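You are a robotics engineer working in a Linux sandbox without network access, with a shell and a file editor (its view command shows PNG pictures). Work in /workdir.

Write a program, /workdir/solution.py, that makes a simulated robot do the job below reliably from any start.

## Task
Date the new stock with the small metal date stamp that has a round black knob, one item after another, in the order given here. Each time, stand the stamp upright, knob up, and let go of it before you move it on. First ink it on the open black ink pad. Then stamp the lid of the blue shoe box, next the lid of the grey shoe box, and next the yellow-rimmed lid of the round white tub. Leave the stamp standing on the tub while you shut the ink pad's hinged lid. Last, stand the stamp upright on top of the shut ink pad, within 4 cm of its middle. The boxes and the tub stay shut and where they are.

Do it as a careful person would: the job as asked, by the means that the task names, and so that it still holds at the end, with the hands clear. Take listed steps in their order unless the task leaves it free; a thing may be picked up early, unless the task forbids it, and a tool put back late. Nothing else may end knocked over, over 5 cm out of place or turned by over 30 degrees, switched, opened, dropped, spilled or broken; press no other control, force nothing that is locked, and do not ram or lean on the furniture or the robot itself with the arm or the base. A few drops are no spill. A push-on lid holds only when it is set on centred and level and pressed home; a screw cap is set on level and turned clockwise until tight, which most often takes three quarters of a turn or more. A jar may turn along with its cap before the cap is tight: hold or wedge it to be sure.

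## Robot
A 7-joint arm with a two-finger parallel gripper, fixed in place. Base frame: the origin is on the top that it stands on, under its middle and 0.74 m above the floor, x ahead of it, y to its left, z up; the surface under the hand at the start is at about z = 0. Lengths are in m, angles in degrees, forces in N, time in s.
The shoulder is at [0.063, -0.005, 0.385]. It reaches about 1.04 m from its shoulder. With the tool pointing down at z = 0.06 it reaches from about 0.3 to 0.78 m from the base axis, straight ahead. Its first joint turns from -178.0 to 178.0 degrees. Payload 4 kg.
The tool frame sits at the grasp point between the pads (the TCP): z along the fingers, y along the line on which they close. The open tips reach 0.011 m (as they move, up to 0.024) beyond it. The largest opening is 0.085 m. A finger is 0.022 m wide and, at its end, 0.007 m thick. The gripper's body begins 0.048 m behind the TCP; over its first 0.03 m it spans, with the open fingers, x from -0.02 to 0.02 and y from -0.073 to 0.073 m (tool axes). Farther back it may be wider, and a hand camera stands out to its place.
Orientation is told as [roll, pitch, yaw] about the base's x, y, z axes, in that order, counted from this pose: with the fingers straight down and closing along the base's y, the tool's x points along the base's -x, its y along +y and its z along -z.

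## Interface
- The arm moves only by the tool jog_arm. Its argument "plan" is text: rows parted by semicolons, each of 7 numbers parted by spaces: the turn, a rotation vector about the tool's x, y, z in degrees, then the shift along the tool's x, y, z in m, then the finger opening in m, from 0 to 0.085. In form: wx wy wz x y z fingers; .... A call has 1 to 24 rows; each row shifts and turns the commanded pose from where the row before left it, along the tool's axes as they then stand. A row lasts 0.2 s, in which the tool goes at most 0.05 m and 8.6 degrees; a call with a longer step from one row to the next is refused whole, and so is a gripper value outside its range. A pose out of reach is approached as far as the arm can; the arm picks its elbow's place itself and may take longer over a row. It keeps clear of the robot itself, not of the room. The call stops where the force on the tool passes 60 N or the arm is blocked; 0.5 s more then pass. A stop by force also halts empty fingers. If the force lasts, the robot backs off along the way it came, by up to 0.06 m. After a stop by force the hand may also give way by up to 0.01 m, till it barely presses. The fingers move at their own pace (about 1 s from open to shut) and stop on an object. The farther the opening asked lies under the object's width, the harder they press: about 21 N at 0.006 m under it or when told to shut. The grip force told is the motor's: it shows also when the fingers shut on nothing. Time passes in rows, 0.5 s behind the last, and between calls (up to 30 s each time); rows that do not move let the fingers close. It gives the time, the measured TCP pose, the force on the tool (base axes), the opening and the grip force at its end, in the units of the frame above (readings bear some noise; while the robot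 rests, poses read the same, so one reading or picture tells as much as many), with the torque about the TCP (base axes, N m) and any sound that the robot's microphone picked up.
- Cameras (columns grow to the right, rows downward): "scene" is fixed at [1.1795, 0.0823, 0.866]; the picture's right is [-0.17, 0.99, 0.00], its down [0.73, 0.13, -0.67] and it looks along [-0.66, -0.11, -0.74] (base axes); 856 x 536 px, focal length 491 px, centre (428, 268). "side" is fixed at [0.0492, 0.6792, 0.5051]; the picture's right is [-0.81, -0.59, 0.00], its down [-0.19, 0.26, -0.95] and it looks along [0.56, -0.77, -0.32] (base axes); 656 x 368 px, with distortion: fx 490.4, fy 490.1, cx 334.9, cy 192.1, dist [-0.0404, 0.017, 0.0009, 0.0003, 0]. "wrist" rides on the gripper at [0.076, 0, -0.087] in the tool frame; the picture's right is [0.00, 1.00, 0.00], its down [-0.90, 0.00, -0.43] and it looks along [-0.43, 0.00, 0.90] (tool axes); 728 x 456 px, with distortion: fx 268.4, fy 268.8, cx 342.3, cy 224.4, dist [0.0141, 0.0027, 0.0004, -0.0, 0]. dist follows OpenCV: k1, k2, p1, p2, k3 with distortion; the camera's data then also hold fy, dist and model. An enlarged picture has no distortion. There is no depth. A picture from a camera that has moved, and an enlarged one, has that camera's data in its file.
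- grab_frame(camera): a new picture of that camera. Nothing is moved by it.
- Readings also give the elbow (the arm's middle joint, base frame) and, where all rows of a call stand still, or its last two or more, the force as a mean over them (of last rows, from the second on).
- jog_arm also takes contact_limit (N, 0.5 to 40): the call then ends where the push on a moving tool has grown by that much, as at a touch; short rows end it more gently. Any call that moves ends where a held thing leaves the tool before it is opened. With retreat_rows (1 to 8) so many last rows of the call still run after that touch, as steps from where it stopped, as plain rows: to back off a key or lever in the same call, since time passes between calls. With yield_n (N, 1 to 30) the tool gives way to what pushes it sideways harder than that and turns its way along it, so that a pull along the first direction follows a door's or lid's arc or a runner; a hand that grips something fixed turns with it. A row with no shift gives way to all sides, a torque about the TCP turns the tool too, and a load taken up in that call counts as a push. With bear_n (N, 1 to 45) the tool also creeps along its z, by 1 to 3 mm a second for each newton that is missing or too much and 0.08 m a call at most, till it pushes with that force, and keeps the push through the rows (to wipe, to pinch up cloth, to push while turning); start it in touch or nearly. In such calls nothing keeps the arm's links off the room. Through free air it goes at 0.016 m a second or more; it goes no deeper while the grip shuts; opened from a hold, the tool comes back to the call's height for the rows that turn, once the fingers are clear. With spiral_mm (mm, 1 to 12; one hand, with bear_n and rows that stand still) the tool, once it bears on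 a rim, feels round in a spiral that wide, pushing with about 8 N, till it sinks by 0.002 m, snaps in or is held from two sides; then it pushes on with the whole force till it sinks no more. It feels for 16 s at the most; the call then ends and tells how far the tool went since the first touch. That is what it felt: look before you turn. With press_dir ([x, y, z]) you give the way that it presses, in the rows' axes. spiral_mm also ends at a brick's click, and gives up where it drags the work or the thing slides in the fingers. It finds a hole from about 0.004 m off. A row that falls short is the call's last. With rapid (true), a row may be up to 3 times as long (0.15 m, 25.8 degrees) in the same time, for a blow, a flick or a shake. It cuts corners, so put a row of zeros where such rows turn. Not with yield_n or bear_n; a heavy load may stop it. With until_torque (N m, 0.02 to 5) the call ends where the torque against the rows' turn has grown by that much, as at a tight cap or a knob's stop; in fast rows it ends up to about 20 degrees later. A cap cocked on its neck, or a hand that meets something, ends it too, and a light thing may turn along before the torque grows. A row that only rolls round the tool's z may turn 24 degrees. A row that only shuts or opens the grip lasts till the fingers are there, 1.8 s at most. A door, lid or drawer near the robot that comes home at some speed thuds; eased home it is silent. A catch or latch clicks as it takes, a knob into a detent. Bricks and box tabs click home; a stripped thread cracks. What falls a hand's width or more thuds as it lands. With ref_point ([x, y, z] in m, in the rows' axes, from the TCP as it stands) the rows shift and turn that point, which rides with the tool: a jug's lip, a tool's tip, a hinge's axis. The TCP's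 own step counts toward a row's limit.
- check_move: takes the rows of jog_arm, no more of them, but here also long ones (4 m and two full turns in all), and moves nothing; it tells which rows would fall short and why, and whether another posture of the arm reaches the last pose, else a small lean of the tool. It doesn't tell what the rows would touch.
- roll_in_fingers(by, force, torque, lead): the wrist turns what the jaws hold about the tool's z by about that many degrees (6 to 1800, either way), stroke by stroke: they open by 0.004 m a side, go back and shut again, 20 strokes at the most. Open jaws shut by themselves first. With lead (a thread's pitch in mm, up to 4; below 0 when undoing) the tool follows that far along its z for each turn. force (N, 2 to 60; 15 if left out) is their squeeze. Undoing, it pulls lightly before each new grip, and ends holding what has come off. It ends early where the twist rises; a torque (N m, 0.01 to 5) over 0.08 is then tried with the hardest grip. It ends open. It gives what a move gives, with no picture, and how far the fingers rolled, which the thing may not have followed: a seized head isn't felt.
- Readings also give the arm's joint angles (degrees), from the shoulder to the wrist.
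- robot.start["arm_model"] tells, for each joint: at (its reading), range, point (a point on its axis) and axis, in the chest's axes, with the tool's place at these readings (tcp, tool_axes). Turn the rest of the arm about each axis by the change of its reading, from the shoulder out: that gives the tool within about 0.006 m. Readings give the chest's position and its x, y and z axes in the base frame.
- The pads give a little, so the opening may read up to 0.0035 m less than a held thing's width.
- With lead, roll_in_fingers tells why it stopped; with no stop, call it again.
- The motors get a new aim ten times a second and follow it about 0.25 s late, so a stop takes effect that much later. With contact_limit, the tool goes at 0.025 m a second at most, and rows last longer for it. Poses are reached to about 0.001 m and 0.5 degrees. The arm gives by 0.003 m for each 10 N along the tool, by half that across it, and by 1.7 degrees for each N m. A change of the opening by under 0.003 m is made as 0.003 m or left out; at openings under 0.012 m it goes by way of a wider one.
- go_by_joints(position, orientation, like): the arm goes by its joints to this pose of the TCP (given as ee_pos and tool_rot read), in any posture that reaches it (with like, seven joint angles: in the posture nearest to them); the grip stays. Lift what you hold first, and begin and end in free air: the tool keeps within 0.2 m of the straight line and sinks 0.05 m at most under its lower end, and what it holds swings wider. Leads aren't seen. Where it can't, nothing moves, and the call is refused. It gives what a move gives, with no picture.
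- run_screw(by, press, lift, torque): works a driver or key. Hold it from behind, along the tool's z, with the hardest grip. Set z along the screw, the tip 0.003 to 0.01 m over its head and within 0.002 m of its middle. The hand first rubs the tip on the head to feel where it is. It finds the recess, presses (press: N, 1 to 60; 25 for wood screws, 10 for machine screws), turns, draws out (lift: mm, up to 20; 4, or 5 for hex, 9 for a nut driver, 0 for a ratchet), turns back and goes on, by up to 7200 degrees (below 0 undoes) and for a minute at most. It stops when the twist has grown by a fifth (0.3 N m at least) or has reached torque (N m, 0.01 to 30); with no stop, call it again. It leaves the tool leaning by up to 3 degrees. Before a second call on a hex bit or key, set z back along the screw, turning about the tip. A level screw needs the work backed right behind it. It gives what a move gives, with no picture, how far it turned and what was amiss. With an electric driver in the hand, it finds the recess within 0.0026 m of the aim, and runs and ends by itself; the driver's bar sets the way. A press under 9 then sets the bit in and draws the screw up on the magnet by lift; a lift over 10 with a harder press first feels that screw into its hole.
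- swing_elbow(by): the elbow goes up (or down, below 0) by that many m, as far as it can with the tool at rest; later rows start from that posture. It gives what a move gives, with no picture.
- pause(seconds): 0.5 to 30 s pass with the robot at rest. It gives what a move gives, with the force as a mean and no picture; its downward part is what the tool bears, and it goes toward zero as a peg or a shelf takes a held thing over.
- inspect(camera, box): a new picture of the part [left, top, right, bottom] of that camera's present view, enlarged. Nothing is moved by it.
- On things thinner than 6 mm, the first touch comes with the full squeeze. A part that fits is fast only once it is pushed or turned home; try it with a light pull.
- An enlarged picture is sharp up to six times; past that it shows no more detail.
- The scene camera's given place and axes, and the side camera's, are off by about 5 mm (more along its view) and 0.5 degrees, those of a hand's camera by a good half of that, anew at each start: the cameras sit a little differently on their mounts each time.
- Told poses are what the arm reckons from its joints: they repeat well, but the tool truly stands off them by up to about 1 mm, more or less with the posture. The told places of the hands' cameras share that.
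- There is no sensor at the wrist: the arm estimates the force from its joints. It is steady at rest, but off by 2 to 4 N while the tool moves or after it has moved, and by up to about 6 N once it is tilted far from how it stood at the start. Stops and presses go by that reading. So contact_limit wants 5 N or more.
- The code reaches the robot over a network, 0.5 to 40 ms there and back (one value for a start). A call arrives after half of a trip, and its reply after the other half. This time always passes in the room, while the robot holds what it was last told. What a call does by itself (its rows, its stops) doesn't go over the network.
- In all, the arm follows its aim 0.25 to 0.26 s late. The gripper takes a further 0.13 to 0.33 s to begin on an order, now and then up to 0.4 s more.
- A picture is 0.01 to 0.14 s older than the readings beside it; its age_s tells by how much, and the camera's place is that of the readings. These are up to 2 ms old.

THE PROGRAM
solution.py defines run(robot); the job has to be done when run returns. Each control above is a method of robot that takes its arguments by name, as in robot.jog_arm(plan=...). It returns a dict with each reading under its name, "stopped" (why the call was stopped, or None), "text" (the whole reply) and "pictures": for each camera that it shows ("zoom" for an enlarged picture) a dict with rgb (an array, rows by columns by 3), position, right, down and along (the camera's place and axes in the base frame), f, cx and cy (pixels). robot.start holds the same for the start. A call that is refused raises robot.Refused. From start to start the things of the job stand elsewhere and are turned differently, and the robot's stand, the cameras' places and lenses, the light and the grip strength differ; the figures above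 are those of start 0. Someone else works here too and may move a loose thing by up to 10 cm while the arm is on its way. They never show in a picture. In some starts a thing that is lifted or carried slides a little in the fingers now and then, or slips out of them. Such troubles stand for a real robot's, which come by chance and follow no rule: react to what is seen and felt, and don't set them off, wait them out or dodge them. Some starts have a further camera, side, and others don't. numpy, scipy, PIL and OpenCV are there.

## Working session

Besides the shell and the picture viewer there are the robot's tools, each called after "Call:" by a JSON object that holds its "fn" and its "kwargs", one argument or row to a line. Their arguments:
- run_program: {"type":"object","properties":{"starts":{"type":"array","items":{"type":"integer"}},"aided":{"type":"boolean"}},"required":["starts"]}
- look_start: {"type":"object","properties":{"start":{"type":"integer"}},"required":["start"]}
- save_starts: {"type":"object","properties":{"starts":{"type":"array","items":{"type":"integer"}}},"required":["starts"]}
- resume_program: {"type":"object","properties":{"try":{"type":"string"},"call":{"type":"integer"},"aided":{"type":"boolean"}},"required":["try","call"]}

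Start 0 reads:
clock: 0.0
ee_pos: [0.395, 0.291, 0.4101]
tool_rot: [0.0, 0.0, 0.0]
contact_force: [0.0, 0.0, 0.0]
ft_torque: [0.0, 0.0, 0.0]
opening: 0.0851
gripper_force: 0.0
joint angles: [32.0, 19.5, -12.7, 82.4, 4.3, 78.5, 135.2]
elbow: [0.1809, 0.0689, 0.782]
chest position: [0.0001, -0.0001, 0.3847]
chest axes: [[1.0, -0.0004, 0.0], [0.0004, 1.0, 0.0], [0.0, 0.0, 1.0]]
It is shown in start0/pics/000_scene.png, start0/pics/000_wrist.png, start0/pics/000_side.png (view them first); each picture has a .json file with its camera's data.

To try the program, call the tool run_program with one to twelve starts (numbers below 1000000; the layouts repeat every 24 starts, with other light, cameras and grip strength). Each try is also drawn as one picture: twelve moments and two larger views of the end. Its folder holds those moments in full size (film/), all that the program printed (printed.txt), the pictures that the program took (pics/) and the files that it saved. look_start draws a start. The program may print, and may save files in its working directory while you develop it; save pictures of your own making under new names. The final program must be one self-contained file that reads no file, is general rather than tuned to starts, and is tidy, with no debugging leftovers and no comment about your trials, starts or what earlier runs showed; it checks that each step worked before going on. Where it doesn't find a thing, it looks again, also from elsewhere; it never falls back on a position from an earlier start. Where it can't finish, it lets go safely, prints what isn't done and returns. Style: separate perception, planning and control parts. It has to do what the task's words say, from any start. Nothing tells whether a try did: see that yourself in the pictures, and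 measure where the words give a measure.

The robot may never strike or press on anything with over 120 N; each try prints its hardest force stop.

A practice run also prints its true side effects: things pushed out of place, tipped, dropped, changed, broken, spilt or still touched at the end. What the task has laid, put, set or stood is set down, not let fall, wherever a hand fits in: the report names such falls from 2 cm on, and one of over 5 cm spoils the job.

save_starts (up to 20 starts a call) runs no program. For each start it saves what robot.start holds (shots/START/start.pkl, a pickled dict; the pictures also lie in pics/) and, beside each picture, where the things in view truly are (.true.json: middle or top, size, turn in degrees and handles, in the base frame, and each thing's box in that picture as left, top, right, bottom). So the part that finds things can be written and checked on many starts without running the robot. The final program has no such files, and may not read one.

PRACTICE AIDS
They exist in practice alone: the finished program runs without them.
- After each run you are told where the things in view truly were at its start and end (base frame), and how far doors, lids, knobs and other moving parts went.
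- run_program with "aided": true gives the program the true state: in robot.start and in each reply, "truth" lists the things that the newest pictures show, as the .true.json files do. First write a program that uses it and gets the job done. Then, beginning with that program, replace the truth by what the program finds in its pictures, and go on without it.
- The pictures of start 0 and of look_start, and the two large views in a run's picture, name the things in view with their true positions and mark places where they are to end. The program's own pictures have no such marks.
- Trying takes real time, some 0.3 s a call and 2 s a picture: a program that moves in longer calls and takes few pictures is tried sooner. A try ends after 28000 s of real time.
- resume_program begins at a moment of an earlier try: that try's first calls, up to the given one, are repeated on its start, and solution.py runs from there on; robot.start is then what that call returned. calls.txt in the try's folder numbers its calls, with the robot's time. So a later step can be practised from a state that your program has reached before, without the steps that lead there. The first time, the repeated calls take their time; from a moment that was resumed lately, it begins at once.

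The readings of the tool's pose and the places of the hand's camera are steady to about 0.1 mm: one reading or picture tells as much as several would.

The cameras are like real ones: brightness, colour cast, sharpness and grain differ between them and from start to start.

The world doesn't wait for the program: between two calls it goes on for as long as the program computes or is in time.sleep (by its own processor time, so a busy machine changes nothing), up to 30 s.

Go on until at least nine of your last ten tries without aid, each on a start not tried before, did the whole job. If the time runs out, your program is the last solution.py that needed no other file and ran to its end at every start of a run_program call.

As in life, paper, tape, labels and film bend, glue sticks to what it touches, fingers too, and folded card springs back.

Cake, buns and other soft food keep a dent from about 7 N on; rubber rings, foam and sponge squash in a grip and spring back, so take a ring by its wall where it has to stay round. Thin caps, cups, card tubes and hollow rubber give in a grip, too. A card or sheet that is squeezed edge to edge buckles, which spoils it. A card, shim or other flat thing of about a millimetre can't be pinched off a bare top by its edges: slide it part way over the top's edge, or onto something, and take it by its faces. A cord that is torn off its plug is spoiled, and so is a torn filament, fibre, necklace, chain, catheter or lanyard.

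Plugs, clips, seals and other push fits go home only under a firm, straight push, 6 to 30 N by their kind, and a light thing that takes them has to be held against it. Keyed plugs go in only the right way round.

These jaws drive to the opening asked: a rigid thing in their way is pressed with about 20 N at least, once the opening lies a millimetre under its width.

```bash
cd /workdir; ls -laR . | head -50; cat start0/pics/*.json; nproc; free -g; python3 -c "import cv2, scipy, numpy; print(cv2.__version__, scipy.__version__, numpy.__version__)"; pip list 2>/dev/null
```

```text
.:
total 16
drwxr-xr-x  4 agent agent 4096 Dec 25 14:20 .
drwxr-xr-x 22 root  root  4096 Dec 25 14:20 ..
drwxr-xr-x  2 agent agent 4096 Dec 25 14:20 pics
drwxr-xr-x  3 agent agent 4096 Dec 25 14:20 start0

./pics:
total 8
drwxr-xr-x 2 agent agent 4096 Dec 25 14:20 .
drwxr-xr-x 4 agent agent 4096 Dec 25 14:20 ..

./start0:
total 12
drwxr-xr-x 3 agent agent 4096 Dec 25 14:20 .
drwxr-xr-x 4 agent agent 4096 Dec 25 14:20 ..
drwxr-xr-x 2 agent agent 4096 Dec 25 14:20 pics

./start0/pics:
total 1332
drwxr-xr-x 2 agent agent   4096 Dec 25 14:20 .
drwxr-xr-x 3 agent agent   4096 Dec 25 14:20 ..
-rw-r--r-- 1 agent agent    197 Jan  1  1970 000_scene.json
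-rw-r--r-- 1 agent agent 619613 Jan  1  1970 000_scene.png
-rw-r--r-- 1 agent agent    276 Jan  1  1970 000_side.json
-rw-r--r-- 1 agent agent 362729 Jan  1  1970 000_side.png
-rw-r--r-- 1 agent agent    272 Jan  1  1970 000_wrist.json
-rw-r--r-- 1 agent agent 352405 Jan  1  1970 000_wrist.png
{"position": [1.1795, 0.0823, 0.866], "right": [-0.1713, 0.9852, 0.0], "down": [0.7329, 0.1274, -0.6683], "along": [-0.6584, -0.1145, -0.7439], "f": 491.2, "cx": 428.0, "cy": 268.0, "age_s": 0.029}{"position": [0.0492, 0.6792, 0.5051], "right": [-0.8102, -0.5862, 0.0], "down": [-0.1875, 0.2592, -0.9475], "along": [0.5554, -0.7676, -0.3199], "f": 490.4, "cx": 334.9, "cy": 192.1, "fy": 490.1, "dist": [-0.0404, 0.017, 0.0009, 0.0003, 0], "model": "radial", "age_s": 0.026}{"position": [0.3188, 0.2905, 0.4967], "right": [-0.0005, 1.0, -0.0006], "down": [0.9026, 0.0008, 0.4306], "along": [0.4306, -0.0003, -0.9026], "f": 268.4, "cx": 342.3, "cy": 224.4, "fy": 268.8, "dist": [0.0141, 0.0027, 0.0004, -0.0, 0], "model": "radial", "age_s": 0.019}2
               total        used        free      shared  buff/cache   available
Mem:               3           0           3           0           0           3
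Swap:              0           0           0
4.12.0 1.16.1 2.3.5
```

View /workdir/start0/pics/000_scene.png

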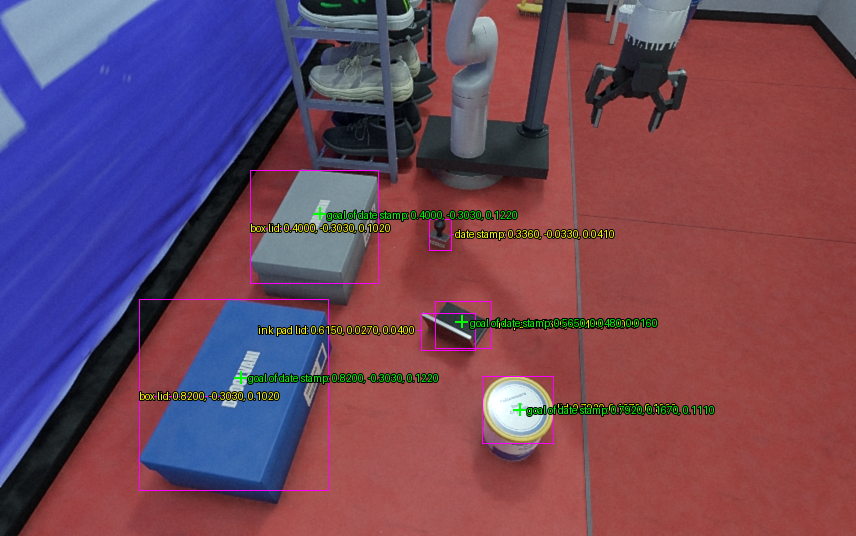

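View /workdir/start0/pics/000_wrist.png

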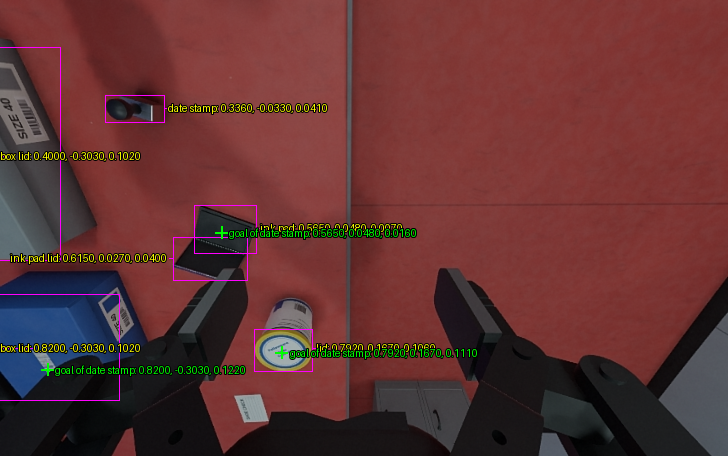

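View /workdir/start0/pics/000_side.png

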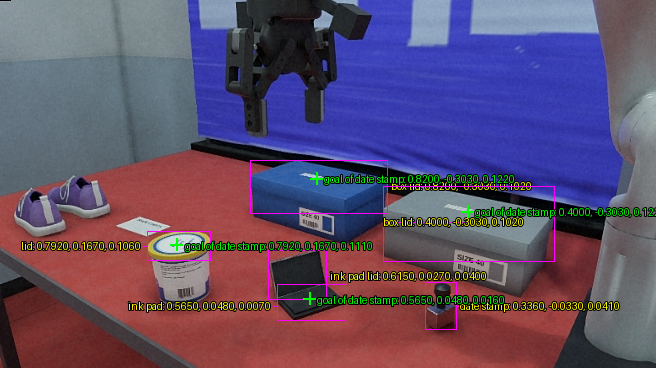

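Call:
{"fn": "save_starts", "kwargs": {
  "starts": [0,1,2,3,4,5,6,7,8,9,10,11,12,13,14,15,16,17,18,19]
}}

```text
shots/0: start.pkl, pics/000_scene.true.json, pics/000_wrist.true.json, pics/000_side.true.json
shots/1: start.pkl, pics/000_scene.true.json, pics/000_wrist.true.json, pics/000_side.true.json
shots/2: start.pkl, pics/000_scene.true.json, pics/000_wrist.true.json, pics/000_side.true.json
shots/3: start.pkl, pics/000_scene.true.json, pics/000_wrist.true.json, pics/000_side.true.json
shots/4: start.pkl, pics/000_scene.true.json, pics/000_wrist.true.json, pics/000_side.true.json
shots/5: start.pkl, pics/000_scene.true.json, pics/000_wrist.true.json, pics/000_side.true.json
shots/6: start.pkl, pics/000_scene.true.json, pics/000_wrist.true.json, pics/000_side.true.json
shots/7: start.pkl, pics/000_scene.true.json, pics/000_wrist.true.json, pics/000_side.true.json
shots/8: start.pkl, pics/000_scene.true.json, pics/000_wrist.true.json, pics/000_side.true.json
shots/9: start.pkl, pics/000_scene.true.json, pics/000_wrist.true.json, pics/000_side.true.json
shots/10: start.pkl, pics/000_scene.true.json, pics/000_wrist.true.json, pics/000_side.true.json
shots/11: start.pkl, pics/000_scene.true.json, pics/000_wrist.true.json, pics/000_side.true.json
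shots/12: start.pkl, pics/000_scene.true.json, pics/000_wrist.true.json, pics/000_side.true.json
shots/13: start.pkl, pics/000_scene.true.json, pics/000_wrist.true.json, pics/000_side.true.json
shots/14: start.pkl, pics/000_scene.true.json, pics/000_wrist.true.json, pics/000_side.true.json
shots/15: start.pkl, pics/000_scene.true.json, pics/000_wrist.true.json, pics/000_side.true.json
shots/16: start.pkl, pics/000_scene.true.json, pics/000_wrist.true.json, pics/000_side.true.json
shots/17: start.pkl, pics/000_scene.true.json, pics/000_wrist.true.json, pics/000_side.true.json
shots/18: start.pkl, pics/000_scene.true.json, pics/000_wrist.true.json, pics/000_side.true.json
shots/19: start.pkl, pics/000_scene.true.json, pics/000_wrist.true.json, pics/000_side.true.json
```

```bash
cd /workdir; ls shots/0 shots/0/pics; cat shots/0/pics/000_scene.true.json; echo; cat shots/0/pics/000_side.true.json; echo; python3 -c "
import pickle
d=pickle.load(open('shots/0/start.pkl','rb'))
for k,v in d.items():
    if k=='pictures':
        for c,p in v.items():
            print(c,{a:(b if a!='rgb' else b.shape) for a,b in p.items()})
    else: print(k,repr(v))
"
```

```text
shots/0:
pics
start.pkl

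shots/0/pics:
000_scene.json
000_scene.png
000_scene.true.json
000_side.json
000_side.png
000_side.true.json
000_wrist.json
000_wrist.png
000_wrist.true.json
{"time_s": 0.0, "things": [{"name": "date stamp", "centre": [0.336, -0.033, 0.041], "size": [0.048, 0.03, 0.081], "yaw": 72.0, "tilt": 0, "foot_top_z": [0.0, 0.081], "box": [429, 219, 451, 250]}, {"name": "ink pad", "centre": [0.565, 0.048, 0.007], "size": [0.11, 0.072, 0.013], "yaw": -113.0, "tilt": 0, "foot_top_z": [0.0, 0.013], "box": [435, 301, 491, 348]}, {"name": "box lid", "centre": [0.82, -0.303, 0.102], "size": [0.319, 0.199, 0.036], "yaw": 180.0, "tilt": 0, "foot_top_z": [0.084, 0.12], "box": [139, 299, 328, 490]}, {"name": "box lid", "centre": [0.4, -0.303, 0.102], "size": [0.319, 0.199, 0.036], "yaw": 180.0, "tilt": 0, "foot_top_z": [0.084, 0.12], "box": [250, 170, 378, 283]}, {"name": "lid", "centre": [0.792, 0.167, 0.106], "size": [0.118, 0.118, 0.01], "yaw": 119.0, "tilt": 0, "foot_top_z": [0.102, 0.111], "box": [482, 376, 553, 443]}, {"name": "ink pad lid", "centre": [0.615, 0.027, 0.04], "moves": "turns", "axis": [0.38, 0.92, 0.0], "pivot": [0.599, 0.034, 0.008], "now": 110.1, "shut_open": [0.0, 180.0], "box": [421, 313, 475, 350]}]}
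{"time_s": 0.0, "things": [{"name": "date stamp", "centre": [0.336, -0.033, 0.041], "size": [0.048, 0.03, 0.081], "yaw": 72.0, "tilt": 0, "foot_top_z": [0.0, 0.081], "box": [425, 282, 456, 329]}, {"name": "ink pad", "centre": [0.565, 0.048, 0.007], "size": [0.11, 0.072, 0.013], "yaw": -113.0, "tilt": 0, "foot_top_z": [0.0, 0.013], "box": [277, 284, 345, 320]}, {"name": "box lid", "centre": [0.82, -0.303, 0.102], "size": [0.319, 0.199, 0.036], "yaw": 180.0, "tilt": 0, "foot_top_z": [0.084, 0.12], "box": [250, 160, 387, 213]}, {"name": "box lid", "centre": [0.4, -0.303, 0.102], "size": [0.319, 0.199, 0.036], "yaw": 180.0, "tilt": 0, "foot_top_z": [0.084, 0.12], "box": [383, 186, 554, 261]}, {"name": "lid", "centre": [0.792, 0.167, 0.106], "size": [0.118, 0.118, 0.01], "yaw": 119.0, "tilt": 0, "foot_top_z": [0.102, 0.111], "box": [147, 231, 210, 260]}, {"name": "ink pad lid", "centre": [0.615, 0.027, 0.04], "moves": "turns", "axis": [0.38, 0.92, 0.0], "pivot": [0.599, 0.034, 0.008], "now": 110.1, "shut_open": [0.0, 180.0], "box": [268, 250, 326, 299]}]}
stopped None
text 'clock: 0.0\nee_pos: [0.395, 0.291, 0.4101]\ntool_rot: [0.0, 0.0, 0.0]\ncontact_force: [0.0, 0.0, 0.0]\nft_torque: [0.0, 0.0, 0.0]\nopening: 0.0851\ngripper_force: 0.0\njoint angles: [32.0, 19.5, -12.7, 82.4, 4.3, 78.5, 135.2]\nelbow: [0.1809, 0.0689, 0.782]\nchest position: [0.0001, -0.0001, 0.3847]\nchest axes: [[1.0, -0.0004, 0.0], [0.0004, 1.0, 0.0], [0.0, 0.0, 1.0]]'
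clock 0.0
ee_pos [0.395, 0.291, 0.4101]
tool_rot [0.0, 0.0, 0.0]
contact_force [0.0, 0.0, 0.0]
ft_torque [0.0, 0.0, 0.0]
opening 0.0851
gripper_force 0.0
joint angles [32.0, 19.5, -12.7, 82.4, 4.3, 78.5, 135.2]
elbow [0.1809, 0.0689, 0.782]
chest position [0.0001, -0.0001, 0.3847]
chest axes [[1.0, -0.0004, 0.0], [0.0004, 1.0, 0.0], [0.0, 0.0, 1.0]]
scene {'position': array([1.1795, 0.0823, 0.866 ]), 'right': array([-0.1713,  0.9852,  0.    ]), 'down': array([ 0.7329,  0.1274, -0.6683]), 'along': array([-0.6584, -0.1145, -0.7439]), 'f': 491.2, 'cx': 428.0, 'cy': 268.0, 'age_s': 0.029, 'rgb': (536, 856, 3)}
wrist {'position': array([0.3188, 0.2905, 0.4967]), 'right': array([-5.e-04,  1.e+00, -6.e-04]), 'down': array([9.026e-01, 8.000e-04, 4.306e-01]), 'along': array([ 4.306e-01, -3.000e-04, -9.026e-01]), 'f': 268.4, 'cx': 342.3, 'cy': 224.4, 'fy': 268.8, 'dist': array([ 0.0141,  0.0027,  0.0004, -0.    ,  0.    ]), 'model': 'radial', 'age_s': 0.019, 'rgb': (456, 728, 3)}
side {'position': array([0.0492, 0.6792, 0.5051]), 'right': array([-0.8102, -0.5862,  0.    ]), 'down': array([-0.1875,  0.2592, -0.9475]), 'along': array([ 0.5554, -0.7676, -0.3199]), 'f': 490.4, 'cx': 334.9, 'cy': 192.1, 'fy': 490.1, 'dist': array([-0.0404,  0.017 ,  0.0009,  0.0003,  0.    ]), 'model': 'radial', 'age_s': 0.026, 'rgb': (368, 656, 3)}
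arm_model {'at': [32.0, 19.52, -12.66, 82.43, 4.27, 78.52, 135.24], 'range': [[-175.0, 175.0], [-126.0, 126.0], [-175.0, 175.0], [2.0, 145.0], [-175.0, 175.0], [-117.0, 117.0], [-175.0, 175.0]], 'point': [[0.06, 0.0, -0.1283], [0.0628, -0.0046, 0.0], [0.1258, 0.0273, 0.1983], [0.1811, 0.0691, 0.3971], [0.3216, 0.2176, 0.3561], [0.3951, 0.2909, 0.335], [0.3949, 0.291, 0.1675]], 'axis': [[0.0, 0.0, 1.0], [-0.5299, 0.8481, 0.0], [-0.2834, -0.1771, -0.9425], [-0.6922, 0.718, 0.0732], [-0.6953, -0.6906, 0.199], [-0.7047, 0.7096, 0.0003], [0.0003, -0.0001, 1.0]], 'slides': [False, False, False, False, False, False, False], 'tcp': [0.3949, 0.2911, 0.0255], 'tool_axes': [[-1.0, -0.0006, 0.0003], [-0.0006, 1.0, 0.0001], [-0.0003, 0.0001, -1.0]]}
```

```bash
cd /workdir; mkdir -p dev; python3 -c "
import pickle, numpy as np, cv2
for g in range(4):
    ims=[]
    for s in range(g*6,min(20,g*6+6)):
        d=pickle.load(open(f'shots/{s}/start.pkl','rb'))
        im=d['pictures']['scene']['rgb'][:,:,::-1].copy()
        print(s,im.shape,list(d['pictures']),d['ee_pos'],d['tool_rot'],d['pictures']['scene']['position'],d['pictures']['scene']['f'],d['pictures']['wrist']['f'],d['pictures']['wrist']['rgb'].shape)
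        im=cv2.resize(im,(856,536))
        cv2.putText(im,str(s),(10,30),0,1,(0,255,255),2)
        ims.append(im)
    while len(ims)<6: ims.append(np.zeros_like(ims[0]))
    cv2.imwrite(f'dev/sheet{g}.png',np.vstack([np.hstack(ims[i:i+2]) for i in (0,2,4)]))
"
```

```text
0 (536, 856, 3) ['scene', 'wrist', 'side'] [0.395, 0.291, 0.4101] [0.0, 0.0, 0.0] [1.1795 0.0823 0.866 ] 491.2 268.4 (456, 728, 3)
1 (536, 856, 3) ['scene', 'wrist', 'side'] [0.5346, -0.0954, 0.383] [0.0, 0.0, -0.1] [ 1.1958 -0.4539  0.7511] 539.6 268.4 (456, 728, 3)
2 (536, 856, 3) ['scene', 'wrist', 'side'] [0.0784, 0.4532, 0.3672] [0.1, 0.0, 0.2] [0.8973 0.7705 0.9667] 457.8 268.4 (456, 728, 3)
3 (536, 856, 3) ['scene', 'wrist', 'side'] [0.3139, -0.3469, 0.33] [-0.2, 0.0, 0.1] [0.5892 0.5195 0.9697] 582.6 268.4 (456, 728, 3)
4 (536, 856, 3) ['scene', 'wrist', 'side'] [0.4504, 0.236, 0.3743] [0.0, 0.0, -0.2] [ 1.1913 -0.3757  0.852 ] 536.3 268.4 (456, 728, 3)
5 (536, 856, 3) ['scene', 'wrist', 'side'] [0.4588, 0.028, 0.3929] [-0.1, -0.1, 0.1] [0.468  0.4972 1.0012] 627.6 268.4 (456, 728, 3)
6 (536, 856, 3) ['scene', 'wrist', 'side'] [0.3076, 0.3415, 0.4098] [-0.1, 0.0, 0.0] [0.9838 0.6925 0.7308] 692.8 268.4 (456, 728, 3)
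7 (536, 856, 3) ['scene', 'wrist', 'side'] [0.3335, 0.3924, 0.3581] [0.0, 0.0, 0.0] [ 0.8999 -0.3942  0.7576] 632.5 268.4 (456, 728, 3)
8 (536, 856, 3) ['scene', 'wrist', 'side'] [0.4574, -0.2934, 0.3636] [0.0, -0.1, -0.2] [1.0086 0.5141 0.9175] 480.7 268.4 (456, 728, 3)
9 (536, 856, 3) ['scene', 'wrist', 'side'] [0.4559, 0.0547, 0.3959] [-0.2, 0.1, 0.1] [ 1.1793 -0.0585  0.8726] 474.0 268.4 (456, 728, 3)
10 (536, 856, 3) ['scene', 'wrist', 'side'] [0.457, -0.2944, 0.376] [0.0, 0.0, 0.0] [0.7287 0.6302 0.6957] 563.5 268.4 (456, 728, 3)
11 (536, 856, 3) ['scene', 'wrist', 'side'] [0.5296, 0.1663, 0.3436] [0.0, 0.0, -0.2] [ 1.0656 -0.4906  0.8919] 555.2 268.4 (456, 728, 3)
12 (536, 856, 3) ['scene', 'wrist', 'side'] [0.5083, 0.0194, 0.4109] [0.0, 0.0, -0.1] [ 1.0935 -0.2683  0.9897] 483.6 268.4 (456, 728, 3)
13 (536, 856, 3) ['scene', 'wrist', 'side'] [0.5396, 0.0627, 0.3353] [0.0, 0.0, -0.1] [ 1.2324 -0.2841  0.9268] 499.2 268.4 (456, 728, 3)
14 (536, 856, 3) ['scene', 'wrist', 'side'] [0.3968, -0.2917, 0.4171] [-0.1, 0.1, 0.0] [0.2975 0.6259 0.7568] 692.6 268.4 (456, 728, 3)
15 (536, 856, 3) ['scene', 'wrist', 'side'] [0.45, 0.11, 0.3809] [0.0, 0.0, -0.1] [0.717  0.6263 0.8122] 667.9 268.4 (456, 728, 3)
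16 (536, 856, 3) ['scene', 'wrist', 'side'] [0.4273, -0.1414, 0.4016] [0.0, 0.0, 0.0] [0.7522 0.8439 1.2299] 736.3 268.4 (456, 728, 3)
17 (536, 856, 3) ['scene', 'wrist', 'side'] [0.445, 0.3273, 0.359] [0.1, -0.1, -0.1] [0.9894 0.3501 0.9849] 413.2 268.4 (456, 728, 3)
18 (536, 856, 3) ['scene', 'wrist', 'side'] [0.4439, 0.313, 0.3682] [-0.1, 0.0, -0.1] [1.1378 0.304  0.9007] 558.7 268.4 (456, 728, 3)
19 (536, 856, 3) ['scene', 'wrist', 'side'] [0.5212, -0.1539, 0.3121] [0.0, 0.0, 0.0] [0.9735 0.5607 0.7895] 564.6 268.4 (456, 728, 3)
```

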